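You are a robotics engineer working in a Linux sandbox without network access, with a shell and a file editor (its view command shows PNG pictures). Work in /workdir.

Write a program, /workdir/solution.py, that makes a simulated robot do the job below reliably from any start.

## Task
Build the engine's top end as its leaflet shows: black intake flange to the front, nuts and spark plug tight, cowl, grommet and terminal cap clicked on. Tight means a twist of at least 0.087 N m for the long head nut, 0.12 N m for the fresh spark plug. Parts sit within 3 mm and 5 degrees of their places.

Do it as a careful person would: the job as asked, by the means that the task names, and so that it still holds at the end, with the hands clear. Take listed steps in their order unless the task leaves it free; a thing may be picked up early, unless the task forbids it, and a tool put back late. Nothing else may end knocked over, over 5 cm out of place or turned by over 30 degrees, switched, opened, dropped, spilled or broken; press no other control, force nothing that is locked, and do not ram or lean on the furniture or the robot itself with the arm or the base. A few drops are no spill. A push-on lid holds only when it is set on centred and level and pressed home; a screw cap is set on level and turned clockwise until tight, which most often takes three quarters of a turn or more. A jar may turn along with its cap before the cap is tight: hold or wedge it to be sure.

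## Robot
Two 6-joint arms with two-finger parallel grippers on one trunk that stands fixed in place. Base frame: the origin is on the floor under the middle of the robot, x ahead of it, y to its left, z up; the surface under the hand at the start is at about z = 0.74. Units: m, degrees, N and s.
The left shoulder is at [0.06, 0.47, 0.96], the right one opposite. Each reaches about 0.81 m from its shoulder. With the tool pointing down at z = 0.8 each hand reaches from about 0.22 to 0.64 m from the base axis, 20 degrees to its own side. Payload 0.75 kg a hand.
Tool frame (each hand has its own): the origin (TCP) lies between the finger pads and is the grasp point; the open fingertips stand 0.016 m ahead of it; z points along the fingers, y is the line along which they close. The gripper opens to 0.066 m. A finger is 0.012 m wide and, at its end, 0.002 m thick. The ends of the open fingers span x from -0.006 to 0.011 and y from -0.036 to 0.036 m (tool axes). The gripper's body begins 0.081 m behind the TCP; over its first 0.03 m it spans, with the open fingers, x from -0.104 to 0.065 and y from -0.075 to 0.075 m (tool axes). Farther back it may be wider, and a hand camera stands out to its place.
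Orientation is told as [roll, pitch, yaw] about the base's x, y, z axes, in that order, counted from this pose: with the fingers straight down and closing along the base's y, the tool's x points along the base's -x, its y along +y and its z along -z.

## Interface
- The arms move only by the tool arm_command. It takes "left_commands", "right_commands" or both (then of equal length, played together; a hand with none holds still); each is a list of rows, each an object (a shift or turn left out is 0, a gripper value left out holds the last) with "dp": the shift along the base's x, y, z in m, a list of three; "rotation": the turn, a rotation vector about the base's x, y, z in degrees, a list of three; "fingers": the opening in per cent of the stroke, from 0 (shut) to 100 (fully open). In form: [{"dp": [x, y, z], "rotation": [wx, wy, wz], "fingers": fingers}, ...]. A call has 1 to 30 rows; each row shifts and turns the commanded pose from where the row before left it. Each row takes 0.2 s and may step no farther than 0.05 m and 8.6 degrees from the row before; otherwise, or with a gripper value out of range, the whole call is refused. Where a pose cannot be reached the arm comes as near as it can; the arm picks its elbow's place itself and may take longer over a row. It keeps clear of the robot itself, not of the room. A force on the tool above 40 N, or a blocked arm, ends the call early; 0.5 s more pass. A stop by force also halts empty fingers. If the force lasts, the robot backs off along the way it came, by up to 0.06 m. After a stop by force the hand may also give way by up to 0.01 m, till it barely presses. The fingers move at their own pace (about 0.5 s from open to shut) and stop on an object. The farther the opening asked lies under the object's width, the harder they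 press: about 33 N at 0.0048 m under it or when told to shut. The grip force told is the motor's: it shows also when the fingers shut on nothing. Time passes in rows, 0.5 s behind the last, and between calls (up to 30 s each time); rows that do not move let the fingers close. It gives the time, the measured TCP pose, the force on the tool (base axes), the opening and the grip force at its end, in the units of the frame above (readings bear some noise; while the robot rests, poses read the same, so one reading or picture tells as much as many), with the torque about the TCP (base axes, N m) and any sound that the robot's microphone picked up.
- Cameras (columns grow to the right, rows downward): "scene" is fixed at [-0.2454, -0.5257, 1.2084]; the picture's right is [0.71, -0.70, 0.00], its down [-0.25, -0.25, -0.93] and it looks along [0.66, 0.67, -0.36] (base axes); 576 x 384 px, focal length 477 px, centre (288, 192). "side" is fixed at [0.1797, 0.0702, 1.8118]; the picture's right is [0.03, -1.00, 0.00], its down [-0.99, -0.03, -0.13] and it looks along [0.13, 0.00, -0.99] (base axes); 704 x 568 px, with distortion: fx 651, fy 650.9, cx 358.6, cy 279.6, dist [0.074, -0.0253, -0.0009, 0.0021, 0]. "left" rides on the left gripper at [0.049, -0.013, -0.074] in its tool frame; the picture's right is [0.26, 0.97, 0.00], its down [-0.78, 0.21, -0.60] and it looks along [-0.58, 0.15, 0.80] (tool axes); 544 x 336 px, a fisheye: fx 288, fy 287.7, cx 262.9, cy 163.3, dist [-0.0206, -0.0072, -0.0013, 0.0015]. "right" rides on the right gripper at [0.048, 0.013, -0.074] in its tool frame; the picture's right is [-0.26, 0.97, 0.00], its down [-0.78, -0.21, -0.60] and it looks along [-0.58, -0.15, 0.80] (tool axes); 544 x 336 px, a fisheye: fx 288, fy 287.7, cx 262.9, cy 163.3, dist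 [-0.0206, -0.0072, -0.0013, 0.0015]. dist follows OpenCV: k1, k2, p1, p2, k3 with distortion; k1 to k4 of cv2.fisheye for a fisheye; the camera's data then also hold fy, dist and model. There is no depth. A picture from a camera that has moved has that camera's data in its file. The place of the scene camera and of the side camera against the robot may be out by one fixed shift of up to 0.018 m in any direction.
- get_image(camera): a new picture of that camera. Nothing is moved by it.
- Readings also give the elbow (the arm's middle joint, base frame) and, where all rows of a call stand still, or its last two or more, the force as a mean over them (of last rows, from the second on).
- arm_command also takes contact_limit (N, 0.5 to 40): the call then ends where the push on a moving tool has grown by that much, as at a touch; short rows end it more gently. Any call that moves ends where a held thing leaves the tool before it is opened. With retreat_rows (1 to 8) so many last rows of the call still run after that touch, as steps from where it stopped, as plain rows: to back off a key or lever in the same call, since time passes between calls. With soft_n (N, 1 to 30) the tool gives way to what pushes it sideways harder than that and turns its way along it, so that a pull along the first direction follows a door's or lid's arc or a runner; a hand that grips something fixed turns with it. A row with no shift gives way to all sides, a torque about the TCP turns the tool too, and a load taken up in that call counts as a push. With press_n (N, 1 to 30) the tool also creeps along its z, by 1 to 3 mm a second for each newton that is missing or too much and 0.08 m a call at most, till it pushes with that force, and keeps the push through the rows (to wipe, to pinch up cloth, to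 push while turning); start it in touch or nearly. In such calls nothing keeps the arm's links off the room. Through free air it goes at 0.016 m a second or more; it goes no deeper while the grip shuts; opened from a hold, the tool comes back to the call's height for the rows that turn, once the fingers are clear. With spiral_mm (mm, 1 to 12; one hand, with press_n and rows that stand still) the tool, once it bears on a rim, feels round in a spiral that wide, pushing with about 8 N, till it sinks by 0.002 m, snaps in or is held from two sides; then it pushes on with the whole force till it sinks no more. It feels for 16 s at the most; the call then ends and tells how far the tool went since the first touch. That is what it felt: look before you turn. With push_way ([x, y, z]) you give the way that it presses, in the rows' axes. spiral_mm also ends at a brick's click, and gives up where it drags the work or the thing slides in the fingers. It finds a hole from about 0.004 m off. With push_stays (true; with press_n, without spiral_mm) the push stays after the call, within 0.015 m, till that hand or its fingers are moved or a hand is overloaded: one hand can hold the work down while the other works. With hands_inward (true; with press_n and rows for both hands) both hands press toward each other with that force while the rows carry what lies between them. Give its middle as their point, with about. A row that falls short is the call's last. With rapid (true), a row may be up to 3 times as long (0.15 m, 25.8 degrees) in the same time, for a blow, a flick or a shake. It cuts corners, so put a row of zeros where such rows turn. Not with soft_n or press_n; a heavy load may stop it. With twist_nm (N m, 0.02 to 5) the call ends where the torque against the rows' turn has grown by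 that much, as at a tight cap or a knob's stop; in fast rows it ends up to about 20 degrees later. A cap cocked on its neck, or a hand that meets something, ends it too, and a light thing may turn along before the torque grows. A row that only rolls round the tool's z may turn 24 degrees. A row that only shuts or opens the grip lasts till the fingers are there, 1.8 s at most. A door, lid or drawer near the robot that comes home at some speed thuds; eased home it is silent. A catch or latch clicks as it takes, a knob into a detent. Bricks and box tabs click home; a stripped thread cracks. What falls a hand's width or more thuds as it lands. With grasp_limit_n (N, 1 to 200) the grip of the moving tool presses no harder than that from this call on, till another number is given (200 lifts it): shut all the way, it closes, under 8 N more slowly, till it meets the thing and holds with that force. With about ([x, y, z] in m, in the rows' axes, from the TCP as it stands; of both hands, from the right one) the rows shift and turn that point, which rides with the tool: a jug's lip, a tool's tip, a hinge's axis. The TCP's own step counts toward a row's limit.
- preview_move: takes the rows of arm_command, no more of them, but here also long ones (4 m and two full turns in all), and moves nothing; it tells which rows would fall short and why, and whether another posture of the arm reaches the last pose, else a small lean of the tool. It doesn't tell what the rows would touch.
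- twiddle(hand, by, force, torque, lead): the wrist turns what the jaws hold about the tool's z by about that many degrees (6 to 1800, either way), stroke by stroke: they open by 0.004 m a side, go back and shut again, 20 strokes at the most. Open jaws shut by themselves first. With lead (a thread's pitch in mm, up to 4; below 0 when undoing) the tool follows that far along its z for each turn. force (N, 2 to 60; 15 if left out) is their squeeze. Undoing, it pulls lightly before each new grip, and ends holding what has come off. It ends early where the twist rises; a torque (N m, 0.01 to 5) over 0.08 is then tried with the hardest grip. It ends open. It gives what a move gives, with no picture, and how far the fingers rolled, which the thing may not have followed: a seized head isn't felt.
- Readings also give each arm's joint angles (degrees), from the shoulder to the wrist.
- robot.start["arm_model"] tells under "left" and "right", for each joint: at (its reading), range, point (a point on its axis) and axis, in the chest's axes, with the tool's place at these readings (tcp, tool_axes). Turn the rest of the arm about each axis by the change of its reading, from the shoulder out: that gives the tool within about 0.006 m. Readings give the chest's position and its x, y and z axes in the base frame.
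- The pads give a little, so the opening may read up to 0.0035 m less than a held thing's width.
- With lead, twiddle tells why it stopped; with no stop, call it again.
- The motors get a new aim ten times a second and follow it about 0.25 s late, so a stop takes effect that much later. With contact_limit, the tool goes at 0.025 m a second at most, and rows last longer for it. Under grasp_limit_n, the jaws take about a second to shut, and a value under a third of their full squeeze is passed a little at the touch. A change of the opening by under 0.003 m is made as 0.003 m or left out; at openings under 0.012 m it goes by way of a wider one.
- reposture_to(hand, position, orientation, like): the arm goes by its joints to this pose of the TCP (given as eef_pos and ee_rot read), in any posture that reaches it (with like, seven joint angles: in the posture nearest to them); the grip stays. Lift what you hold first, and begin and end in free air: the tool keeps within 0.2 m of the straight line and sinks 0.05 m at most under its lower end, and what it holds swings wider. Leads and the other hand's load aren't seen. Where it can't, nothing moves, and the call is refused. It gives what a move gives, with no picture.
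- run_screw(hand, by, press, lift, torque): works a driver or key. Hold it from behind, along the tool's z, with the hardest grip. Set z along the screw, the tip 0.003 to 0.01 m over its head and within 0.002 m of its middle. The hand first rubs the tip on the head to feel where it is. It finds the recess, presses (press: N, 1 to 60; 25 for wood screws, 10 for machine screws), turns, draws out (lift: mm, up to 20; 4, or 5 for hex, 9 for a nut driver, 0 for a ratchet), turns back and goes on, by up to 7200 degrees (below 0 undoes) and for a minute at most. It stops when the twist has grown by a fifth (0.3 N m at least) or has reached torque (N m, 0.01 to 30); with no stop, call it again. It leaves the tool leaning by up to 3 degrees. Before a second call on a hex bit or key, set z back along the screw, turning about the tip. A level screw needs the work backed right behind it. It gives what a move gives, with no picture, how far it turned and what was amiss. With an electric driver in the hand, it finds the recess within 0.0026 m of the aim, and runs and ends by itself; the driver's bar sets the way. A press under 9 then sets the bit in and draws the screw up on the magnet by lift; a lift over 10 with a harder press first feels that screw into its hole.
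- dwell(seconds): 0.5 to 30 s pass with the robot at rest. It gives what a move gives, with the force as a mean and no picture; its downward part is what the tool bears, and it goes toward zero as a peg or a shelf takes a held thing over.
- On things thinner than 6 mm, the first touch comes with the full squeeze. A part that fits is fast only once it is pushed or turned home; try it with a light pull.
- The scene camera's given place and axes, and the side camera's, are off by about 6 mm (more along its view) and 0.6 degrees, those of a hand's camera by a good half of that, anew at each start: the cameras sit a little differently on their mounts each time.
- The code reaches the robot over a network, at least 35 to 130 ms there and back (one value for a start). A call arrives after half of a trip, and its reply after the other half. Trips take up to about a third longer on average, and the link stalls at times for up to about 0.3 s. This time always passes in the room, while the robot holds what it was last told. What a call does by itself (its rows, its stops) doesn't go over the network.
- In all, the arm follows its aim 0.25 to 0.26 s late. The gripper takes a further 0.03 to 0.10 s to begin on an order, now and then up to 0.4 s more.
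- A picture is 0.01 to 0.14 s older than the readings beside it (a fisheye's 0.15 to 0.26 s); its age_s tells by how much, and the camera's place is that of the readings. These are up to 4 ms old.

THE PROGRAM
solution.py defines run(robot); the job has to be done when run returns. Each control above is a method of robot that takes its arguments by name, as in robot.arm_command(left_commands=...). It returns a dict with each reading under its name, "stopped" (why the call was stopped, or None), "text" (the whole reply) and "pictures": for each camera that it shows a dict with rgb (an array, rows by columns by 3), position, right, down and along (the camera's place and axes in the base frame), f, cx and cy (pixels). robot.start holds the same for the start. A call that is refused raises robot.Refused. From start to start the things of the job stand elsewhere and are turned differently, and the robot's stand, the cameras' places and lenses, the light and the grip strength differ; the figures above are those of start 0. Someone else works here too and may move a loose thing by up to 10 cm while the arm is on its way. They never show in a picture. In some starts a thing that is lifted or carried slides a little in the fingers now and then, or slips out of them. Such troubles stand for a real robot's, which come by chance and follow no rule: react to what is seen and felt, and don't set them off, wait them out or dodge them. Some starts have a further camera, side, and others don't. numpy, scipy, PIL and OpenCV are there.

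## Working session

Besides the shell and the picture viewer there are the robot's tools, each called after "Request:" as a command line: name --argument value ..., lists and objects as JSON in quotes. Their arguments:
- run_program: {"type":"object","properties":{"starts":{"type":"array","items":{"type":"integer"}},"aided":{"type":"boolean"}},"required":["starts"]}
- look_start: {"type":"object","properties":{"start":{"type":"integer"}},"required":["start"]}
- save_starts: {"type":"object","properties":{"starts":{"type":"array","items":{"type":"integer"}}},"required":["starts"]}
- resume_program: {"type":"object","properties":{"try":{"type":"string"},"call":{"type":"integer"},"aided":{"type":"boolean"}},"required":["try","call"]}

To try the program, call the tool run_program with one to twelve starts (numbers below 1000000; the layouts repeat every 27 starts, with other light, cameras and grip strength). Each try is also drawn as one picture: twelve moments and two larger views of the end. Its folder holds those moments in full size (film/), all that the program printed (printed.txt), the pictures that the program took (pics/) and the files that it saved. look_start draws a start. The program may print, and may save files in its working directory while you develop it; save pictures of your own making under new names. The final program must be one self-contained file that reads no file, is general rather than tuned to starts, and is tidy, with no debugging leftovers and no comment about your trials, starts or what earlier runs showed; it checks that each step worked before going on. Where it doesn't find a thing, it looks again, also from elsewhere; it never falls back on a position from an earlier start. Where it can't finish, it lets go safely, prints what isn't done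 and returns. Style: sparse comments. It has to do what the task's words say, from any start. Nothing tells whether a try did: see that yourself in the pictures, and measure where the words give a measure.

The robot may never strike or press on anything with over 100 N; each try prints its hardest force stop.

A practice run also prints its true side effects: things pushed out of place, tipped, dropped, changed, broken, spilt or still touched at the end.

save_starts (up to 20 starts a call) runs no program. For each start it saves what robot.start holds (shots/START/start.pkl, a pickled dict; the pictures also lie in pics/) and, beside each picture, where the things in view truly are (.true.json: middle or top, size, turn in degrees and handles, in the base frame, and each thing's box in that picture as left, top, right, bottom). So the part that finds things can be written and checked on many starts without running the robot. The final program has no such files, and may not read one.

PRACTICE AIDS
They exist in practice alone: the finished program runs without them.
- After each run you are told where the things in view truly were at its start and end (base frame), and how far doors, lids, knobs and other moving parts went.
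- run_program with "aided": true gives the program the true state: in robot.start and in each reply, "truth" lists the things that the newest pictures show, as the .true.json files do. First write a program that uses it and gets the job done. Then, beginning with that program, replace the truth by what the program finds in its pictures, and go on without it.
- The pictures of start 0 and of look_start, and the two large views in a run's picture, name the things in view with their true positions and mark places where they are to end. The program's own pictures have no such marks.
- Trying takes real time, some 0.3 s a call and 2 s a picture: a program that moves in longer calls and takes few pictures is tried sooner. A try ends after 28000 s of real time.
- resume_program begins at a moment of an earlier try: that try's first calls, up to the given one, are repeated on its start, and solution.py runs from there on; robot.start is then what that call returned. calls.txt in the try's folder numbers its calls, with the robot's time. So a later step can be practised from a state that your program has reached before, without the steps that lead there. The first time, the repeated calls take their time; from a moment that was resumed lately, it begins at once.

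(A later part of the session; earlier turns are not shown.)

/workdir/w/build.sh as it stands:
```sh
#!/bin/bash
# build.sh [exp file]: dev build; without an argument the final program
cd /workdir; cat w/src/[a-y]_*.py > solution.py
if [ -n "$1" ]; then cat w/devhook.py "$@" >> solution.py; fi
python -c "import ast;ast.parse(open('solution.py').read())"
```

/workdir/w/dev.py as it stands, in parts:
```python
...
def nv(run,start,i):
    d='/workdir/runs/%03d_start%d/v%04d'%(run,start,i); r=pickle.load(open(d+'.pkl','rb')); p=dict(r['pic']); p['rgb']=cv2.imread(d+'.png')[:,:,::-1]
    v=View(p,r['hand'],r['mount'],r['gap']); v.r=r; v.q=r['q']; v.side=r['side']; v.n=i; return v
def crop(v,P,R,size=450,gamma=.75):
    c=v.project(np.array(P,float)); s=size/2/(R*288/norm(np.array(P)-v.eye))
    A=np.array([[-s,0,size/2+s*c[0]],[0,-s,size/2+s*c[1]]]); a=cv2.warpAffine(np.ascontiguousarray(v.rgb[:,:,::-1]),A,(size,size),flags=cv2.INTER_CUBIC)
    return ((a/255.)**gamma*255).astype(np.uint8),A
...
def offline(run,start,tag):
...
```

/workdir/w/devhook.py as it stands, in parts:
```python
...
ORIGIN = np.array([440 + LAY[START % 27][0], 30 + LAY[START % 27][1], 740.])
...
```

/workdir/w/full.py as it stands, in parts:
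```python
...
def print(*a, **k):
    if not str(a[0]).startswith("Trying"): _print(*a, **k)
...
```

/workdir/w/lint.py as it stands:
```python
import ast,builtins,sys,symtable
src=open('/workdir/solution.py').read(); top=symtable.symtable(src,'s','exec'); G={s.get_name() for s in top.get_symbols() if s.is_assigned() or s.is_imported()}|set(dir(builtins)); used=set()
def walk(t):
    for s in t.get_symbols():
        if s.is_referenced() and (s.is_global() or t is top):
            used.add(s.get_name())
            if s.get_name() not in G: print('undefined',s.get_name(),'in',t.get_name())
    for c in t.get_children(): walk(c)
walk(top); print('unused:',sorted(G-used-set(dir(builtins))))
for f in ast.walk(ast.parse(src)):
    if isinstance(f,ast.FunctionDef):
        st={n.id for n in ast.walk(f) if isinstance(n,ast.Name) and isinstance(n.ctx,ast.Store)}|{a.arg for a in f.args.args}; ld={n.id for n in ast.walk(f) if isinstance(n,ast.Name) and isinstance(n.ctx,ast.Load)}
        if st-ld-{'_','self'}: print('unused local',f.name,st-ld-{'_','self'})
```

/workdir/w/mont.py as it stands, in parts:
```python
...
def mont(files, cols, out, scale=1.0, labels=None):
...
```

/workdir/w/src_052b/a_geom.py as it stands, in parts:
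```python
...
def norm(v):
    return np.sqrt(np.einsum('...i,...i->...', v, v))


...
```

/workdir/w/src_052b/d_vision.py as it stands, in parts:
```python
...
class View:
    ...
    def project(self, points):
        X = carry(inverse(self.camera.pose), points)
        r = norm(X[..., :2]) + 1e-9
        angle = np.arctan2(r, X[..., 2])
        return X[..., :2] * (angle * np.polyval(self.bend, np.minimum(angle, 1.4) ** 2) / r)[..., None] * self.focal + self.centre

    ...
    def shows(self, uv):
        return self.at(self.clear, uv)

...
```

```bash
cd /workdir; cat > w/v1.py <<'E'
exec(open('w/dev.py').read())
b=offline(52,260,'c317')
ims=[]
for i in range(65,124):
    v=nv(52,260,i); t=[t for t in v.r['truth'] or [] if 'barrel' in t['name']]
    if t:
        P=np.array(t[0]['centre'])*1e3-ORIGIN; print(i,P.round(),{k:x for k,x in t[0].items() if k in('yaw','tilt','size')},round(norm(P-v.eye)),v.side)
        if v.shows(v.project(P[None])).all(): ims.append(crop(v,P,70,380)[0])
mont(ims[:8],4,'/workdir/w/m.png',1)
E
OMP_NUM_THREADS=1 python w/v1.py | head -30
```

```text
65 [ -9. 104.  32.] {'size': [0.064, 0.064, 0.048], 'yaw': 154.0, 'tilt': 90} 253 left
66 [ -9. 104.  32.] {'size': [0.064, 0.064, 0.048], 'yaw': 154.0, 'tilt': 90} 264 left
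67 [ -9. 104.  32.] {'size': [0.064, 0.064, 0.048], 'yaw': 154.0, 'tilt': 90} 217 left
68 [ -9. 104.  32.] {'size': [0.064, 0.064, 0.048], 'yaw': 154.0, 'tilt': 90} 303 left
69 [ -9. 104.  32.] {'size': [0.064, 0.064, 0.048], 'yaw': 154.0, 'tilt': 90} 322 left
70 [ -9. 104.  32.] {'size': [0.064, 0.064, 0.048], 'yaw': 154.0, 'tilt': 90} 379 left
71 [ -9. 104.  32.] {'size': [0.064, 0.064, 0.048], 'yaw': 154.0, 'tilt': 90} 355 left
72 [ -9. 104.  32.] {'size': [0.064, 0.064, 0.048], 'yaw': 154.0, 'tilt': 90} 272 left
73 [ -9. 104.  32.] {'size': [0.064, 0.064, 0.048], 'yaw': 154.0, 'tilt': 90} 250 left
74 [ -9. 104.  32.] {'size': [0.064, 0.064, 0.048], 'yaw': 154.0, 'tilt': 90} 204 left
75 [ -9. 104.  32.] {'size': [0.064, 0.064, 0.048], 'yaw': 154.0, 'tilt': 90} 282 left
76 [ -9. 104.  32.] {'size': [0.064, 0.064, 0.048], 'yaw': 154.0, 'tilt': 90} 295 left
77 [ -9. 104.  32.] {'size': [0.064, 0.064, 0.048], 'yaw': 154.0, 'tilt': 90} 371 right
78 [ -9. 104.  32.] {'size': [0.064, 0.064, 0.048], 'yaw': 154.0, 'tilt': 90} 398 right
79 [ -9. 104.  32.] {'size': [0.064, 0.064, 0.048], 'yaw': 154.0, 'tilt': 90} 487 right
80 [ -9. 104.  32.] {'size': [0.064, 0.064, 0.048], 'yaw': 154.0, 'tilt': 90} 440 right
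81 [ -9. 104.  32.] {'size': [0.064, 0.064, 0.048], 'yaw': 154.0, 'tilt': 90} 409 right
82 [ -9. 104.  32.] {'size': [0.064, 0.064, 0.048], 'yaw': 154.0, 'tilt': 90} 358 right
83 [ -9. 104.  32.] {'size': [0.064, 0.064, 0.048], 'yaw': 154.0, 'tilt': 90} 358 right
84 [ -9. 104.  32.] {'size': [0.064, 0.064, 0.048], 'yaw': 154.0, 'tilt': 90} 493 right
85 [ -9. 104.  32.] {'size': [0.064, 0.064, 0.048], 'yaw': 154.0, 'tilt': 90} 336 right
86 [ -9. 104.  32.] {'size': [0.064, 0.064, 0.048], 'yaw': 154.0, 'tilt': 90} 326 right
87 [ -9. 104.  32.] {'size': [0.064, 0.064, 0.048], 'yaw': 154.0, 'tilt': 90} 329 right
88 [ -9. 104.  32.] {'size': [0.064, 0.064, 0.048], 'yaw': 154.0, 'tilt': 90} 472 right
89 [ -9. 104.  32.] {'size': [0.064, 0.064, 0.048], 'yaw': 154.0, 'tilt': 90} 400 right
90 [ -9. 104.  32.] {'size': [0.064, 0.064, 0.048], 'yaw': 154.0, 'tilt': 90} 478 right
91 [ -9. 104.  32.] {'size': [0.064, 0.064, 0.048], 'yaw': 154.0, 'tilt': 90} 356 left
92 [ -9. 104.  32.] {'size': [0.064, 0.064, 0.048], 'yaw': 154.0, 'tilt': 90} 382 left
93 [ -9. 104.  32.] {'size': [0.064, 0.064, 0.048], 'yaw': 154.0, 'tilt': 90} 357 left
94 [ -9. 104.  32.] {'size': [0.064, 0.064, 0.048], 'yaw': 154.0, 'tilt': 90} 420 left
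```

View /workdir/w/m.png

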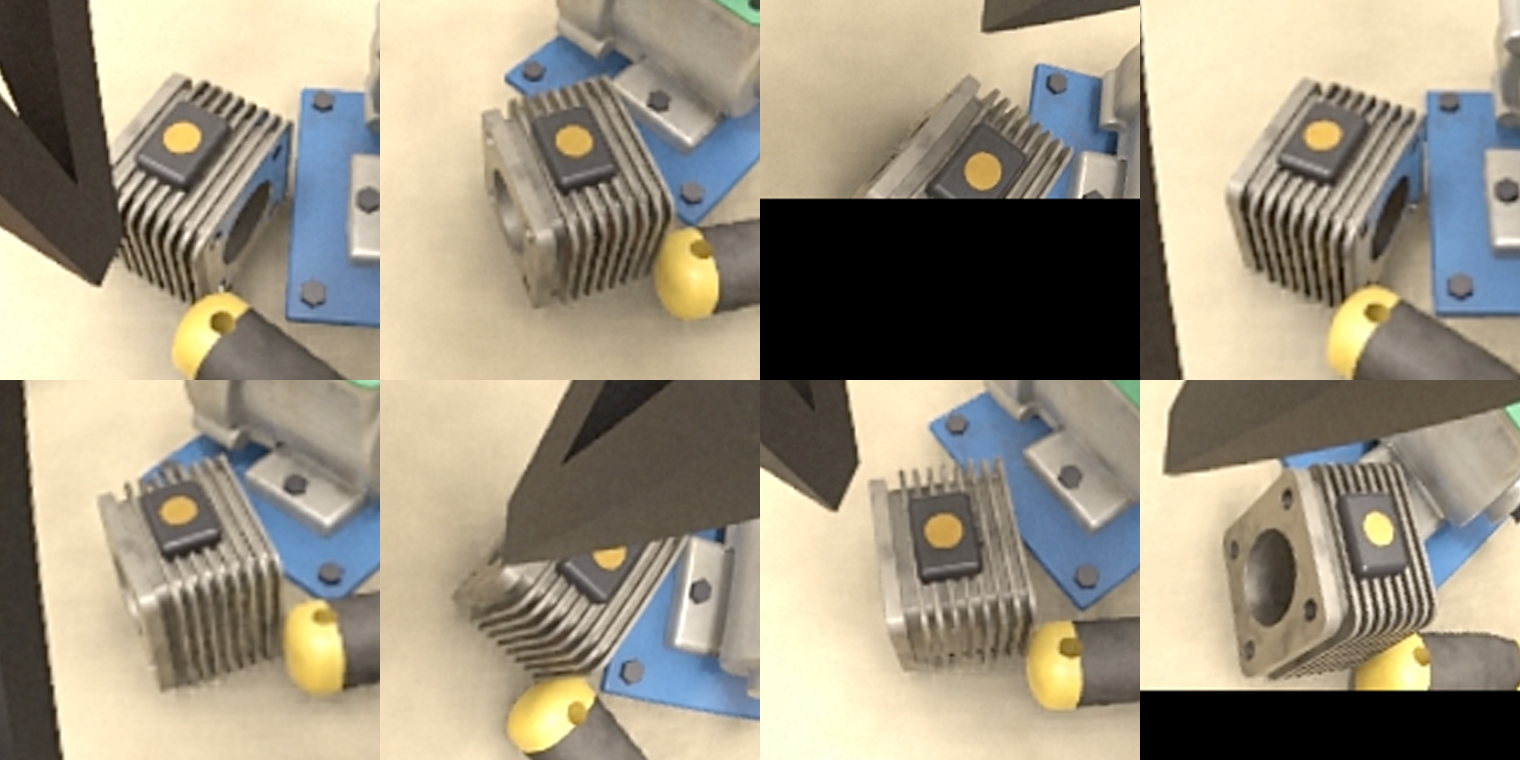

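```bash
cd /workdir; ls w/resume.txt 2>/dev/null; echo "
LIMIT = 5700" > w/b57.py; w/build.sh w/full.py w/b57.py; python w/lint.py; cp -r w/src w/src_057
```

```text
unused: ['TRACE', 'run', 'shots', 'true_of']
unused local shot {'ims', 'P'}
```

Request:
run_program --starts '[297,298,301,303,307,309,310,311,313,299,312,314]' --aided true

```text
start 297: the program ran to its end; ended at 2906 s after 1899 calls; force stops 0; side effects: none; picture: runs/057_start297/film.png
truly, at the start (base frame, m): base gasket middle [0.305, 0.3, 0.756], turned -90.0 degrees; cylinder barrel middle [0.309, 0.404, 0.764], turned -166.0 degrees; copper head gasket middle [0.304, 0.21, 0.756], turned -88.0 degrees; cylinder head middle [0.531, 0.213, 0.754], turned 114.0 degrees; head washer middle [0.281, -0.141, 0.747], turned -85.0 degrees; head washer middle [0.285, -0.173, 0.756], turned -90.0 degrees; head washer middle [0.284, -0.205, 0.747], turned -88.0 degrees; head washer middle [0.285, -0.251, 0.751], turned -88.0 degrees; long head nut middle [0.427, -0.07, 0.748], turned -81.0 degrees; long head nut middle [0.264, -0.065, 0.748], turned -127.0 degrees; long head nut middle [0.351, -0.142, 0.748], turned -102.0 degrees; long head nut middle [0.319, -0.155, 0.748], turned -92.0 degrees; fresh spark plug middle [0.415, -0.12, 0.767], turned -90.0 degrees; red cowl middle [0.45, -0.223, 0.761], turned 48.0 degrees; cowl grommet middle [0.507, -0.106, 0.747], turned -97.0 degrees; terminal cap middle [0.56, -0.138, 0.756], turned -68.0 degrees
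truly, at the end (base frame, m): base gasket middle [0.44, 0.029, 0.823], turned -90.0 degrees; cylinder barrel middle [0.437, 0.03, 0.848], turned -90.0 degrees; copper head gasket middle [0.44, 0.03, 0.872], turned 179.0 degrees; cylinder head middle [0.44, 0.03, 0.887], turned 90.0 degrees; head washer middle [0.42, 0.05, 0.887], turned -144.0 degrees; head washer middle [0.46, 0.05, 0.887], turned 133.0 degrees; head washer middle [0.42, 0.01, 0.887], turned -115.0 degrees; head washer middle [0.459, 0.01, 0.887], turned -75.0 degrees; long head nut middle [0.46, 0.01, 0.896], turned -59.0 degrees; long head nut middle [0.42, 0.05, 0.896], turned 30.0 degrees; long head nut middle [0.42, 0.01, 0.896], turned -99.0 degrees; long head nut middle [0.46, 0.05, 0.896], turned -27.0 degrees; fresh spark plug middle [0.44, 0.03, 0.915], turned 1.0 degrees; red cowl middle [0.44, 0.03, 0.898], turned 90.0 degrees; cowl grommet middle [0.44, 0.03, 0.921], turned -83.0 degrees; terminal cap middle [0.44, 0.03, 0.938], turned -37.0 degrees
done 16 t=2906 real 4878 cpu 221

start 298: the program ran to its end; ended at 2969 s after 1874 calls; force stops 0; side effects: none; picture: runs/057_start298/film.png
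truly, at the start (base frame, m): base gasket middle [0.305, 0.3, 0.756], turned -90.0 degrees; cylinder barrel middle [0.407, 0.168, 0.764], turned 163.0 degrees; copper head gasket middle [0.305, 0.21, 0.756], turned -90.0 degrees; cylinder head middle [0.418, 0.285, 0.754], turned -75.0 degrees; head washer middle [0.285, -0.129, 0.756], turned -90.0 degrees; head washer middle [0.282, -0.188, 0.747], turned -92.0 degrees; head washer middle [0.285, -0.217, 0.756], turned -90.0 degrees; head washer middle [0.285, -0.261, 0.756], turned -90.0 degrees; long head nut middle [0.366, -0.06, 0.745], turned -141.0 degrees; long head nut middle [0.342, -0.101, 0.748], turned -62.0 degrees; long head nut middle [0.349, -0.183, 0.748], turned -114.0 degrees; long head nut middle [0.354, -0.273, 0.745], turned 169.0 degrees; fresh spark plug middle [0.415, -0.12, 0.767], turned -90.0 degrees; red cowl middle [0.433, -0.194, 0.761], turned -93.0 degrees; cowl grommet middle [0.5, -0.079, 0.747], turned -88.0 degrees; terminal cap middle [0.463, -0.262, 0.756], turned -69.0 degrees
truly, at the end (base frame, m): base gasket middle [0.44, 0.03, 0.823], turned -90.0 degrees; cylinder barrel middle [0.437, 0.03, 0.848], turned -91.0 degrees; copper head gasket middle [0.44, 0.03, 0.872], turned -90.0 degrees; cylinder head middle [0.44, 0.03, 0.887], turned -91.0 degrees; head washer middle [0.46, 0.05, 0.887], turned 133.0 degrees; head washer middle [0.46, 0.01, 0.887], turned -79.0 degrees; head washer middle [0.42, 0.01, 0.887], turned -47.0 degrees; head washer middle [0.42, 0.051, 0.887], turned -166.0 degrees; long head nut middle [0.46, 0.01, 0.896], turned -15.0 degrees; long head nut middle [0.42, 0.01, 0.896], turned 22.0 degrees; long head nut middle [0.46, 0.05, 0.896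], turned 68.0 degrees; long head nut middle [0.42, 0.05, 0.896], turned -91.0 degrees; fresh spark plug middle [0.44, 0.03, 0.915], turned 0.0 degrees; red cowl middle [0.44, 0.03, 0.898], turned -92.0 degrees; cowl grommet middle [0.44, 0.03, 0.921], turned -91.0 degrees; terminal cap middle [0.44, 0.03, 0.938], turned -83.0 degrees
done 16 t=2969 real 5006 cpu 189

start 301: the program ran to its end; ended at 3074 s after 1963 calls; force stops 0; side effects: none; picture: runs/057_start301/film.png
truly, at the start (base frame, m): base gasket middle [0.355, 0.25, 0.756], turned -90.0 degrees; cylinder barrel middle [0.488, 0.148, 0.764], turned 98.0 degrees; copper head gasket middle [0.355, 0.16, 0.756], turned -90.0 degrees; cylinder head middle [0.484, 0.265, 0.754], turned -14.0 degrees; head washer middle [0.335, -0.179, 0.756], turned -90.0 degrees; head washer middle [0.335, -0.223, 0.756], turned -90.0 degrees; head washer middle [0.335, -0.267, 0.756], turned -90.0 degrees; head washer middle [0.335, -0.311, 0.756], turned -90.0 degrees; long head nut middle [0.518, -0.12, 0.745], turned 139.0 degrees; long head nut middle [0.512, -0.195, 0.748], turned -96.0 degrees; long head nut middle [0.294, -0.261, 0.748], turned -53.0 degrees; long head nut middle [0.283, -0.204, 0.748], turned -72.0 degrees; fresh spark plug middle [0.465, -0.17, 0.767], turned -90.0 degrees; red cowl middle [0.49, -0.285, 0.761], turned -126.0 degrees; cowl grommet middle [0.609, -0.062, 0.747], turned -76.0 degrees; terminal cap middle [0.571, -0.293, 0.756], turned -119.0 degrees
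truly, at the end (base frame, m): base gasket middle [0.49, -0.02, 0.823], turned 90.0 degrees; cylinder barrel middle [0.487, -0.02, 0.848], turned -90.0 degrees; copper head gasket middle [0.49, -0.02, 0.872], turned 89.0 degrees; cylinder head middle [0.49, -0.021, 0.887], turned -90.0 degrees; head washer middle [0.51, 0.0, 0.887], turned -33.0 degrees; head washer middle [0.47, -0.04, 0.887], turned -47.0 degrees; head washer middle [0.509, -0.04, 0.887], turned 179.0 degrees; head washer middle [0.47, 0.0, 0.887], turned 88.0 degrees; long head nut middle [0.51, -0.04, 0.896], turned -130.0 degrees; long head nut middle [0.47, -0.04, 0.896], turned -57.0 degrees; long head nut middle [0.51, 0.0, 0.896], turned -113.0 degrees; long head nut middle [0.47, 0.0, 0.896], turned -123.0 degrees; fresh spark plug middle [0.49, -0.021, 0.915], turned -76.0 degrees; red cowl middle [0.49, -0.021, 0.898], turned -92.0 degrees; cowl grommet middle [0.49, -0.021, 0.921], turned -167.0 degrees; terminal cap middle [0.49, -0.021, 0.938], turned -75.0 degrees
done 16 t=3074 real 5237 cpu 167

start 303: the program ran to its end; ended at 3052 s after 1965 calls; force stops 0; side effects: none; picture: runs/057_start303/film.png
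truly, at the start (base frame, m): base gasket middle [0.306, 0.257, 0.756], turned -88.0 degrees; cylinder barrel middle [0.534, 0.265, 0.764], turned -66.0 degrees; copper head gasket middle [0.305, 0.16, 0.756], turned -90.0 degrees; cylinder head middle [0.424, 0.289, 0.754], turned 166.0 degrees; head washer middle [0.285, -0.179, 0.756], turned -90.0 degrees; head washer middle [0.288, -0.21, 0.747], turned -88.0 degrees; head washer middle [0.286, -0.252, 0.747], turned -89.0 degrees; head washer middle [0.285, -0.296, 0.747], turned -77.0 degrees; long head nut middle [0.233, -0.061, 0.748], turned -127.0 degrees; long head nut middle [0.33, -0.17, 0.748], turned -79.0 degrees; long head nut middle [0.365, -0.179, 0.748], turned -85.0 degrees; long head nut middle [0.335, -0.29, 0.745], turned -144.0 degrees; fresh spark plug middle [0.415, -0.17, 0.767], turned -90.0 degrees; red cowl middle [0.416, -0.27, 0.761], turned -142.0 degrees; cowl grommet middle [0.527, -0.171, 0.747], turned -83.0 degrees; terminal cap middle [0.553, -0.264, 0.756], turned -97.0 degrees
truly, at the end (base frame, m): base gasket middle [0.439, -0.02, 0.823], turned 90.0 degrees; cylinder barrel middle [0.437, -0.02, 0.848], turned -91.0 degrees; copper head gasket middle [0.44, -0.021, 0.872], turned 179.0 degrees; cylinder head middle [0.44, -0.02, 0.887], turned 89.0 degrees; head washer middle [0.46, 0.0, 0.887], turned 149.0 degrees; head washer middle [0.42, 0.0, 0.887], turned -73.0 degrees; head washer middle [0.42, -0.04, 0.887], turned -119.0 degrees; head washer middle [0.46, -0.04, 0.887], turned -173.0 degrees; long head nut middle [0.42, 0.0, 0.896], turned 20.0 degrees; long head nut middle [0.42, -0.04, 0.896], turned -39.0 degrees; long head nut middle [0.46, 0.0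, 0.896], turned 8.0 degrees; long head nut middle [0.46, -0.04, 0.896], turned -160.0 degrees; fresh spark plug middle [0.44, -0.02, 0.915], turned -60.0 degrees; red cowl middle [0.44, -0.02, 0.898], turned -91.0 degrees; cowl grommet middle [0.44, -0.02, 0.921], turned -67.0 degrees; terminal cap middle [0.44, -0.02, 0.938], turned -68.0 degrees
done 16 t=3052 real 5143 cpu 249

start 307: the program ran to its end; ended at 2953 s after 1837 calls; force stops 0; side effects: none; picture: runs/057_start307/film.png
truly, at the start (base frame, m): base gasket middle [0.355, 0.3, 0.756], turned -90.0 degrees; cylinder barrel middle [0.458, 0.206, 0.764], turned 29.0 degrees; copper head gasket middle [0.355, 0.21, 0.756], turned -90.0 degrees; cylinder head middle [0.637, 0.314, 0.754], turned -28.0 degrees; head washer middle [0.336, -0.129, 0.756], turned -90.0 degrees; head washer middle [0.329, -0.161, 0.747], turned -91.0 degrees; head washer middle [0.335, -0.217, 0.756], turned -90.0 degrees; head washer middle [0.335, -0.261, 0.756], turned -90.0 degrees; long head nut middle [0.404, -0.016, 0.745], turned 96.0 degrees; long head nut middle [0.382, -0.167, 0.745], turned 137.0 degrees; long head nut middle [0.288, -0.209, 0.748], turned -64.0 degrees; long head nut middle [0.431, -0.275, 0.748], turned -86.0 degrees; fresh spark plug middle [0.465, -0.12, 0.767], turned -90.0 degrees; red cowl middle [0.463, -0.207, 0.761], turned -106.0 degrees; cowl grommet middle [0.527, -0.103, 0.747], turned -96.0 degrees; terminal cap middle [0.558, -0.184, 0.756], turned -70.0 degrees
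truly, at the end (base frame, m): base gasket middle [0.49, 0.03, 0.823], turned 90.0 degrees; cylinder barrel middle [0.486, 0.03, 0.848], turned -91.0 degrees; copper head gasket middle [0.49, 0.031, 0.872], turned -1.0 degrees; cylinder head middle [0.49, 0.03, 0.887], turned -90.0 degrees; head washer middle [0.51, 0.05, 0.887], turned -46.0 degrees; head washer middle [0.51, 0.01, 0.887], turned -92.0 degrees; head washer middle [0.47, 0.01, 0.887], turned -46.0 degrees; head washer middle [0.47, 0.05, 0.887], turned -61.0 degrees; long head nut middle [0.51, 0.01, 0.896], turned -99.0 degrees; long head nut middle [0.47, 0.05, 0.896], turned -143.0 degrees; long head nut middle [0.47, 0.01, 0.896], turned -112.0 degrees; long head nut middle [0.51, 0.05, 0.896], turned 68.0 degrees; fresh spark plug middle [0.49, 0.03, 0.915], turned -136.0 degrees; red cowl middle [0.49, 0.03, 0.898], turned -90.0 degrees; cowl grommet middle [0.49, 0.03, 0.921], turned -68.0 degrees; terminal cap middle [0.49, 0.03, 0.938], turned 7.0 degrees
done 16 t=2953 real 5617 cpu 178

start 309: the program ran to its end; ended at 2924 s after 1875 calls; force stops 0; side effects: none; picture: runs/057_start309/film.png
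truly, at the start (base frame, m): base gasket middle [0.355, 0.3, 0.756], turned -90.0 degrees; cylinder barrel middle [0.446, 0.32, 0.764], turned 69.0 degrees; copper head gasket middle [0.355, 0.21, 0.756], turned -90.0 degrees; cylinder head middle [0.477, 0.185, 0.754], turned -100.0 degrees; head washer middle [0.335, -0.129, 0.756], turned -90.0 degrees; head washer middle [0.333, -0.186, 0.747], turned -92.0 degrees; head washer middle [0.335, -0.217, 0.756], turned -90.0 degrees; head washer middle [0.335, -0.261, 0.756], turned -90.0 degrees; long head nut middle [0.415, -0.042, 0.745], turned -21.0 degrees; long head nut middle [0.359, -0.087, 0.748], turned -54.0 degrees; long head nut middle [0.298, -0.144, 0.748], turned -95.0 degrees; long head nut middle [0.401, -0.24, 0.745], turned 37.0 degrees; fresh spark plug middle [0.465, -0.12, 0.767], turned -90.0 degrees; red cowl middle [0.468, -0.237, 0.761], turned -80.0 degrees; cowl grommet middle [0.565, -0.083, 0.747], turned -71.0 degrees; terminal cap middle [0.629, -0.158, 0.756], turned -119.0 degrees
truly, at the end (base frame, m): base gasket middle [0.489, 0.03, 0.823], turned 90.0 degrees; cylinder barrel middle [0.487, 0.03, 0.848], turned -91.0 degrees; copper head gasket middle [0.491, 0.03, 0.872], turned -90.0 degrees; cylinder head middle [0.49, 0.03, 0.887], turned -89.0 degrees; head washer middle [0.51, 0.05, 0.887], turned 133.0 degrees; head washer middle [0.51, 0.009, 0.887], turned -104.0 degrees; head washer middle [0.47, 0.05, 0.887], turned 104.0 degrees; long head nut middle [0.51, 0.01, 0.896], turned -94.0 degrees; long head nut middle [0.47, 0.01, 0.896], turned 33.0 degrees; long head nut middle [0.51, 0.05, 0.896], turned -30.0 degrees; long head nut middle [0.47, 0.05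, 0.896], turned -76.0 degrees; fresh spark plug middle [0.49, 0.03, 0.915], turned -135.0 degrees; red cowl middle [0.49, 0.03, 0.898], turned -90.0 degrees; cowl grommet middle [0.49, 0.03, 0.921], turned -60.0 degrees; terminal cap middle [0.49, 0.03, 0.938], turned -102.0 degrees; wound line spool middle [0.35, 0.495, 0.759], turned -90.0 degrees
done 16 t=2924 real 5052 cpu 194

start 310: the program ran to its end; ended at 2923 s after 1890 calls; force stops 0; side effects: none; picture: runs/057_start310/film.png
truly, at the start (base frame, m): base gasket middle [0.355, 0.3, 0.756], turned -90.0 degrees; cylinder barrel middle [0.47, 0.19, 0.764], turned 45.0 degrees; copper head gasket middle [0.355, 0.215, 0.756], turned -91.0 degrees; cylinder head middle [0.437, 0.315, 0.754], turned 93.0 degrees; head washer middle [0.335, -0.129, 0.756], turned -90.0 degrees; head washer middle [0.335, -0.173, 0.756], turned -90.0 degrees; head washer middle [0.337, -0.229, 0.747], turned -103.0 degrees; head washer middle [0.335, -0.261, 0.756], turned -90.0 degrees; long head nut middle [0.482, -0.074, 0.748], turned -112.0 degrees; long head nut middle [0.4, -0.129, 0.745], turned -133.0 degrees; long head nut middle [0.283, -0.144, 0.748], turned -65.0 degrees; long head nut middle [0.491, -0.162, 0.748], turned -125.0 degrees; fresh spark plug middle [0.465, -0.12, 0.767], turned -90.0 degrees; red cowl middle [0.477, -0.236, 0.761], turned -93.0 degrees; cowl grommet middle [0.618, -0.142, 0.747], turned -105.0 degrees; terminal cap middle [0.59, -0.245, 0.749], turned -154.0 degrees
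truly, at the end (base frame, m): base gasket middle [0.49, 0.03, 0.823], turned 91.0 degrees; cylinder barrel middle [0.487, 0.03, 0.848], turned -90.0 degrees; copper head gasket middle [0.49, 0.031, 0.872], turned -90.0 degrees; cylinder head middle [0.489, 0.03, 0.887], turned 90.0 degrees; head washer middle [0.47, 0.01, 0.887], turned -47.0 degrees; head washer middle [0.51, 0.05, 0.887], turned 133.0 degrees; head washer middle [0.509, 0.01, 0.887], turned -101.0 degrees; head washer middle [0.47, 0.05, 0.887], turned 103.0 degrees; long head nut middle [0.47, 0.05, 0.896], turned -144.0 degrees; long head nut middle [0.47, 0.01, 0.896], turned -128.0 degrees; long head nut middle [0.51, 0.05, 0.896], turned -95.0 degrees; fresh spark plug middle [0.489, 0.03, 0.915], turned -120.0 degrees; red cowl middle [0.489, 0.03, 0.898], turned -90.0 degrees; cowl grommet middle [0.489, 0.03, 0.921], turned -74.0 degrees; terminal cap middle [0.489, 0.03, 0.938], turned -76.0 degrees; wound line spool middle [0.35, 0.495, 0.759], turned -90.0 degrees
done 16 t=2923 real 5122 cpu 198

start 311: the program ran to its end; ended at 3169 s after 2008 calls; force stops 0; side effects: none; picture: runs/057_start311/film.png
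truly, at the start (base frame, m): base gasket middle [0.404, 0.346, 0.756], turned -92.0 degrees; cylinder barrel middle [0.521, 0.286, 0.764], turned -35.0 degrees; copper head gasket middle [0.402, 0.262, 0.756], turned -93.0 degrees; cylinder head middle [0.627, 0.346, 0.754], turned 104.0 degrees; head washer middle [0.385, -0.079, 0.756], turned -90.0 degrees; head washer middle [0.385, -0.123, 0.756], turned -90.0 degrees; head washer middle [0.387, -0.154, 0.747], turned -92.0 degrees; head washer middle [0.385, -0.211, 0.756], turned -90.0 degrees; long head nut middle [0.339, 0.016, 0.748], turned -126.0 degrees; long head nut middle [0.346, -0.085, 0.745], turned -104.0 degrees; long head nut middle [0.448, -0.114, 0.748], turned -71.0 degrees; long head nut middle [0.438, -0.179, 0.748], turned -96.0 degrees; fresh spark plug middle [0.515, -0.07, 0.767], turned -90.0 degrees; red cowl middle [0.54, -0.172, 0.761], turned -105.0 degrees; cowl grommet middle [0.609, -0.056, 0.747], turned 60.0 degrees; terminal cap middle [0.621, -0.143, 0.756], turned -88.0 degrees
truly, at the end (base frame, m): base gasket middle [0.539, 0.08, 0.823], turned -90.0 degrees; cylinder barrel middle [0.537, 0.08, 0.848], turned -90.0 degrees; copper head gasket middle [0.541, 0.08, 0.872], turned 0.0 degrees; cylinder head middle [0.54, 0.08, 0.887], turned 90.0 degrees; head washer middle [0.52, 0.06, 0.887], turned -47.0 degrees; head washer middle [0.56, 0.1, 0.887], turned -47.0 degrees; head washer middle [0.56, 0.06, 0.887], turned 131.0 degrees; head washer middle [0.52, 0.1, 0.887], turned -62.0 degrees; long head nut middle [0.52, 0.1, 0.896], turned -94.0 degrees; long head nut middle [0.56, 0.06, 0.896], turned 165.0 degrees; long head nut middle [0.52, 0.06, 0.896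], turned 62.0 degrees; long head nut middle [0.56, 0.1, 0.896], turned -25.0 degrees; fresh spark plug middle [0.54, 0.08, 0.915], turned -45.0 degrees; red cowl middle [0.54, 0.08, 0.898], turned -89.0 degrees; cowl grommet middle [0.54, 0.08, 0.921], turned 45.0 degrees; terminal cap middle [0.54, 0.08, 0.938], turned -37.0 degrees
done 16 t=3169 real 5475 cpu 267

start 313: the program ran to its end; ended at 2949 s after 1950 calls; force stops 0; side effects: none; picture: runs/057_start313/film.png
truly, at the start (base frame, m): base gasket middle [0.355, 0.25, 0.756], turned -90.0 degrees; cylinder barrel middle [0.454, 0.177, 0.764], turned -46.0 degrees; copper head gasket middle [0.353, 0.165, 0.756], turned -89.0 degrees; cylinder head middle [0.391, 0.022, 0.754], turned 96.0 degrees; head washer middle [0.335, -0.179, 0.756], turned -90.0 degrees; head washer middle [0.335, -0.223, 0.756], turned -90.0 degrees; head washer middle [0.335, -0.267, 0.756], turned -90.0 degrees; head washer middle [0.338, -0.297, 0.747], turned -87.0 degrees; long head nut middle [0.403, -0.233, 0.748], turned -92.0 degrees; long head nut middle [0.438, -0.214, 0.745], turned -145.0 degrees; long head nut middle [0.385, -0.265, 0.745], turned 2.0 degrees; long head nut middle [0.389, -0.32, 0.745], turned -82.0 degrees; fresh spark plug middle [0.465, -0.17, 0.767], turned -90.0 degrees; red cowl middle [0.471, -0.299, 0.761], turned -90.0 degrees; cowl grommet middle [0.585, -0.172, 0.747], turned -101.0 degrees; terminal cap middle [0.531, -0.165, 0.756], turned -56.0 degrees
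truly, at the end (base frame, m): base gasket middle [0.49, -0.02, 0.823], turned 90.0 degrees; cylinder barrel middle [0.487, -0.02, 0.848], turned -90.0 degrees; copper head gasket middle [0.489, -0.02, 0.872], turned 0.0 degrees; cylinder head middle [0.489, -0.02, 0.887], turned 90.0 degrees; head washer middle [0.51, 0.0, 0.887], turned -49.0 degrees; head washer middle [0.469, -0.04, 0.887], turned -47.0 degrees; head washer middle [0.47, 0.0, 0.887], turned 89.0 degrees; head washer middle [0.51, -0.039, 0.887], turned 112.0 degrees; long head nut middle [0.51, 0.0, 0.896], turned -116.0 degrees; long head nut middle [0.51, -0.04, 0.896], turned -134.0 degrees; long head nut middle [0.47, -0.04, 0.896], turned -128.0 degrees; long head nut middle [0.47, 0.0, 0.896], turned -10.0 degrees; fresh spark plug middle [0.489, -0.02, 0.915], turned -76.0 degrees; red cowl middle [0.489, -0.02, 0.898], turned -89.0 degrees; cowl grommet middle [0.489, -0.02, 0.921], turned -88.0 degrees; terminal cap middle [0.489, -0.02, 0.938], turned -38.0 degrees
done 16 t=2949 real 5176 cpu 196

start 299: the program ran to its end; ended at 2867 s after 1786 calls; force stops 0; side effects: none; picture: runs/057_start299/film.png
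truly, at the start (base frame, m): base gasket middle [0.41, 0.241, 0.755], turned -93.0 degrees; cylinder barrel middle [0.63, 0.108, 0.764], turned -116.0 degrees; copper head gasket middle [0.403, 0.161, 0.756], turned -89.0 degrees; cylinder head middle [0.549, 0.26, 0.754], turned -14.0 degrees; head washer middle [0.385, -0.179, 0.756], turned -90.0 degrees; head washer middle [0.385, -0.223, 0.756], turned -90.0 degrees; head washer middle [0.388, -0.255, 0.747], turned -95.0 degrees; head washer middle [0.385, -0.311, 0.756], turned -90.0 degrees; long head nut middle [0.476, -0.105, 0.745], turned -70.0 degrees; long head nut middle [0.558, -0.127, 0.745], turned 104.0 degrees; long head nut middle [0.441, -0.159, 0.748], turned -113.0 degrees; long head nut middle [0.531, -0.322, 0.745], turned -89.0 degrees; fresh spark plug middle [0.515, -0.17, 0.767], turned -90.0 degrees; red cowl middle [0.506, -0.248, 0.761], turned -81.0 degrees; cowl grommet middle [0.596, -0.184, 0.747], turned 154.0 degrees; terminal cap middle [0.66, -0.203, 0.749], turned 107.0 degrees
truly, at the end (base frame, m): base gasket middle [0.54, -0.02, 0.823], turned -90.0 degrees; cylinder barrel middle [0.537, -0.02, 0.848], turned -91.0 degrees; copper head gasket middle [0.54, -0.021, 0.872], turned -90.0 degrees; cylinder head middle [0.54, -0.02, 0.887], turned -90.0 degrees; head washer middle [0.52, -0.04, 0.887], turned -46.0 degrees; head washer middle [0.56, 0.0, 0.887], turned -32.0 degrees; head washer middle [0.56, -0.04, 0.887], turned -115.0 degrees; head washer middle [0.52, 0.0, 0.887], turned 126.0 degrees; long head nut middle [0.52, -0.04, 0.896], turned -114.0 degrees; long head nut middle [0.56, -0.04, 0.896], turned -119.0 degrees; long head nut middle [0.56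, 0.0, 0.896], turned 6.0 degrees; long head nut middle [0.52, 0.0, 0.896], turned -117.0 degrees; fresh spark plug middle [0.54, -0.02, 0.915], turned -135.0 degrees; red cowl middle [0.506, -0.248, 0.761], turned -81.0 degrees; cowl grommet middle [0.596, -0.184, 0.747], turned 154.0 degrees; terminal cap middle [0.66, -0.203, 0.749], turned 107.0 degrees
done 13 t=2867 real 5756 cpu 159

start 312: the program ran to its end; ended at 3016 s after 1911 calls; force stops 0; side effects: none; picture: runs/057_start312/film.png
truly, at the start (base frame, m): base gasket middle [0.305, 0.35, 0.756], turned -90.0 degrees; cylinder barrel middle [0.477, 0.217, 0.764], turned 108.0 degrees; copper head gasket middle [0.305, 0.26, 0.756], turned -90.0 degrees; cylinder head middle [0.425, 0.343, 0.754], turned 69.0 degrees; head washer middle [0.285, -0.079, 0.756], turned -90.0 degrees; head washer middle [0.282, -0.135, 0.747], turned -80.0 degrees; head washer middle [0.285, -0.167, 0.756], turned -90.0 degrees; head washer middle [0.285, -0.211, 0.756], turned -90.0 degrees; long head nut middle [0.406, -0.017, 0.745], turned 157.0 degrees; long head nut middle [0.358, -0.116, 0.748], turned -101.0 degrees; long head nut middle [0.247, -0.087, 0.745], turned 7.0 degrees; long head nut middle [0.447, -0.107, 0.748], turned -77.0 degrees; fresh spark plug middle [0.415, -0.07, 0.767], turned -90.0 degrees; red cowl middle [0.45, -0.173, 0.761], turned -96.0 degrees; cowl grommet middle [0.558, 0.037, 0.747], turned -127.0 degrees; terminal cap middle [0.505, -0.085, 0.756], turned -92.0 degrees
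truly, at the end (base frame, m): base gasket middle [0.439, 0.08, 0.823], turned -90.0 degrees; cylinder barrel middle [0.437, 0.08, 0.848], turned -91.0 degrees; copper head gasket middle [0.44, 0.08, 0.872], turned 179.0 degrees; cylinder head middle [0.44, 0.08, 0.887], turned 89.0 degrees; head washer middle [0.42, 0.061, 0.887], turned 149.0 degrees; head washer middle [0.46, 0.06, 0.887], turned -24.0 degrees; head washer middle [0.42, 0.1, 0.887], turned 91.0 degrees; head washer middle [0.46, 0.1, 0.887], turned 134.0 degrees; long head nut middle [0.46, 0.06, 0.896], turned -91.0 degrees; long head nut middle [0.46, 0.1, 0.896], turned -22.0 degrees; long head nut middle [0.42, 0.1, 0.896], turned -158.0 degrees; long head nut middle [0.42, 0.06, 0.896], turned 84.0 degrees; fresh spark plug middle [0.44, 0.08, 0.915], turned -120.0 degrees; red cowl middle [0.44, 0.08, 0.898], turned -90.0 degrees; cowl grommet middle [0.44, 0.08, 0.921], turned -125.0 degrees; terminal cap middle [0.44, 0.08, 0.938], turned -113.0 degrees
done 16 t=3016 real 4985 cpu 203

start 314: the program ran to its end; ended at 2847 s after 1797 calls; force stops 0; side effects: none; picture: runs/057_start314/film.png
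truly, at the start (base frame, m): base gasket middle [0.455, 0.3, 0.756], turned -90.0 degrees; cylinder barrel middle [0.676, 0.21, 0.764], turned 133.0 degrees; copper head gasket middle [0.455, 0.21, 0.756], turned -90.0 degrees; cylinder head middle [0.563, 0.303, 0.754], turned -26.0 degrees; head washer middle [0.435, -0.129, 0.756], turned -90.0 degrees; head washer middle [0.434, -0.161, 0.747], turned -101.0 degrees; head washer middle [0.435, -0.217, 0.756], turned -90.0 degrees; head washer middle [0.435, -0.261, 0.756], turned -90.0 degrees; long head nut middle [0.585, -0.073, 0.745], turned 118.0 degrees; long head nut middle [0.397, -0.123, 0.748], turned -95.0 degrees; long head nut middle [0.476, -0.128, 0.748], turned -77.0 degrees; long head nut middle [0.514, -0.207, 0.748], turned -115.0 degrees; fresh spark plug middle [0.555, -0.149, 0.749], turned 162.0 degrees; red cowl middle [0.608, -0.246, 0.761], turned -75.0 degrees; cowl grommet middle [0.641, -0.148, 0.747], turned -88.0 degrees; terminal cap middle [0.681, -0.199, 0.749], turned 169.0 degrees
truly, at the end (base frame, m): base gasket middle [0.59, 0.029, 0.823], turned -90.0 degrees; cylinder barrel middle [0.587, 0.03, 0.848], turned -90.0 degrees; copper head gasket middle [0.59, 0.031, 0.872], turned -91.0 degrees; cylinder head middle [0.59, 0.029, 0.887], turned -90.0 degrees; head washer middle [0.57, 0.011, 0.887], turned -35.0 degrees; head washer middle [0.61, 0.01, 0.887], turned -143.0 degrees; head washer middle [0.571, 0.05, 0.887], turned -43.0 degrees; head washer middle [0.609, 0.05, 0.887], turned -22.0 degrees; long head nut middle [0.61, 0.01, 0.896], turned 149.0 degrees; long head nut middle [0.57, 0.01, 0.896], turned 8.0 degrees; long head nut middle [0.57,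 0.05, 0.896], turned -6.0 degrees; long head nut middle [0.61, 0.05, 0.896], turned -128.0 degrees; fresh spark plug middle [0.59, 0.029, 0.915], turned -72.0 degrees; red cowl middle [0.608, -0.246, 0.761], turned -75.0 degrees; cowl grommet middle [0.641, -0.148, 0.747], turned -88.0 degrees; terminal cap middle [0.681, -0.199, 0.749], turned 169.0 degrees
done 13 t=2847 real 6276 cpu 233
```

```bash
cd /workdir; python w/sm.py 57; grep -h LATE runs/057_start*/log.txt; grep -h "feel" runs/057_start*/log.txt | wc -l; for s in 297 312; do grep -A70 "deliver 13" runs/057_start$s/log.txt | grep -v "land\|approach\|best tool\|watch" | cut -c1-200 | grep -i "feel\|hover\|deliver\|SOUND\|check" | cut -c1-110; done
```

```text
297(0): 0 1 2 3 4 5+ 6+ 7 8 9 10 11 12 13 14 15
298(1): 0 1 2 3 4 5 6 7+ 8 9 10 11 12 13 14 15
299(2): 0 1+ 2 3 4 5 6 7+ 8 9+ 10+ 11 12
301(4): 0 1+ 2 3<seems to have@449>+<no longer where@458>+ 4 5 6h 7h 8 9 10 11 12 13 14 15
303(6): 0 1 2 3 4 5+ 6+ 7+ 8 9 10 11 12 13h 14 15h
307(10): 0 1 2 3 4 5 6 7+ 8 9 10 11 12 13hh 14 15
309(12): 0 1 2 3 4 5 6 7+ 8 9 10 11<slipped from fingers@1257>+ 12 13 14 15
310(13): 0 1 2 3 4 5 6 7+ 8 9 10 11<seems to have@1255>+<no longer where@1264>+ 12 13 14 15
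311(14): 0 1 2 3 4<seems to have@464>+h 5<seems to have@539>+ 6<seems to have@607>+ 7+ 8+ 9 10 11 12+ 13 14 15
312(15): 0 1 2 3 4 5 6 7+ 8 9 10 11 12 13 14 15
313(16): 0 1 2 3 4 5 6 7+ 8 9 10 11 12 13h 14 15
314(17): 0 1+ 2 3 4 5 6<seems to have@614>+ 7+ 8+ 9 10 11<seems to have@1378>+<no longer where@1388>++ 12
[1784|235] LATE
[1795|243] LATE
41
[1632|222] === deliver 13 cowl t=2599 real 4326
[1673|231] hover 0
[1681|231] feel 0.8 [-2.2 -2.2 -3. ] F [-2. -2.  5.]
[1692|235] check cowl 0.79 [-0.2  0.2  1.1] lean 0.0 yaw 1 TRUE[  0.   1. 160.] err[ 0.2 -0.4 -1.2] yaw 1 tilt
[1710|236] SOUND {} ['heard: snap']
[1726|238] check cowl 0.86 [-0.2  0.1  0. ] lean 0.1 yaw 0 TRUE[  0.   0. 158.] err[ 0.2  0.5 -0.3] yaw 0 tilt
[1726|238] === deliver 14 grommet t=2704 real 4526
[1759|245] hover 0
[1777|249] check grommet 0.83 [-0.3 -0.3  1.1] lean 1.0 yaw 60 TRUE[  0.   0. 183.] err[-0.   0.3 -0.4] yaw -0
[1793|250] SOUND {} ['heard: snap']
[1812|252] check grommet 0.86 [ 0.1 -0.1  0. ] lean 0.4 yaw 61 TRUE[  0.   0. 181.] err[0.3 0.4 0.5] yaw 0 til
[1812|252] === deliver 15 terminal cap t=2803 real 4711
[1847|259] hover 0
[1863|263] check terminal cap 0.63 [-0.2 -0.4  1.9] lean 1.0 yaw 58 TRUE[  0.   1. 200.] err[ 0.  -0.7  0.2] y
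[1632|222] === deliver 13 cowl t=2685 real 4356
[1673|231] hover 0
[1693|237] check cowl 0.67 [1.1 2.4 2.9] lean 0.5 yaw -1 TRUE[  0.   0. 160.] err[0.9 2.  0.6] yaw 0 tilt 0
[1711|238] SOUND {} ['heard: snap']
[1728|240] check cowl 0.67 [0.6 0.7 1.2] lean 0.3 yaw -1 TRUE[  0.   0. 158.] err[0.5 0.3 0.9] yaw 0 tilt 0
[1728|240] === deliver 14 grommet t=2796 real 4593
[1771|247] hover 0
[1787|251] check grommet 0.86 [-0.2 -0.6  1.2] lean 0.8 yaw 59 TRUE[  0.  -1. 183.] err[ 0.3  0.6 -0.3] yaw -0
[1804|252] SOUND {} ['heard: snap']
[1821|254] check grommet 0.84 [-0.2 -0.3  0.1] lean 0.7 yaw 58 TRUE[  0.   0. 181.] err[ 0.4 -0.1  0.6] yaw 0 
[1821|254] === deliver 15 terminal cap t=2904 real 4771
[1856|261] hover 0
[1864|261] feel 0.8 [-0.8 -1.5 -0.2] F [2. 3. 4.]
[1875|265] check terminal cap 0.73 [-0.4  0.1  2.2] lean 1.3 yaw 56 TRUE[  0.   0. 200.] err[ 0.  -0.2  0.4] y
```

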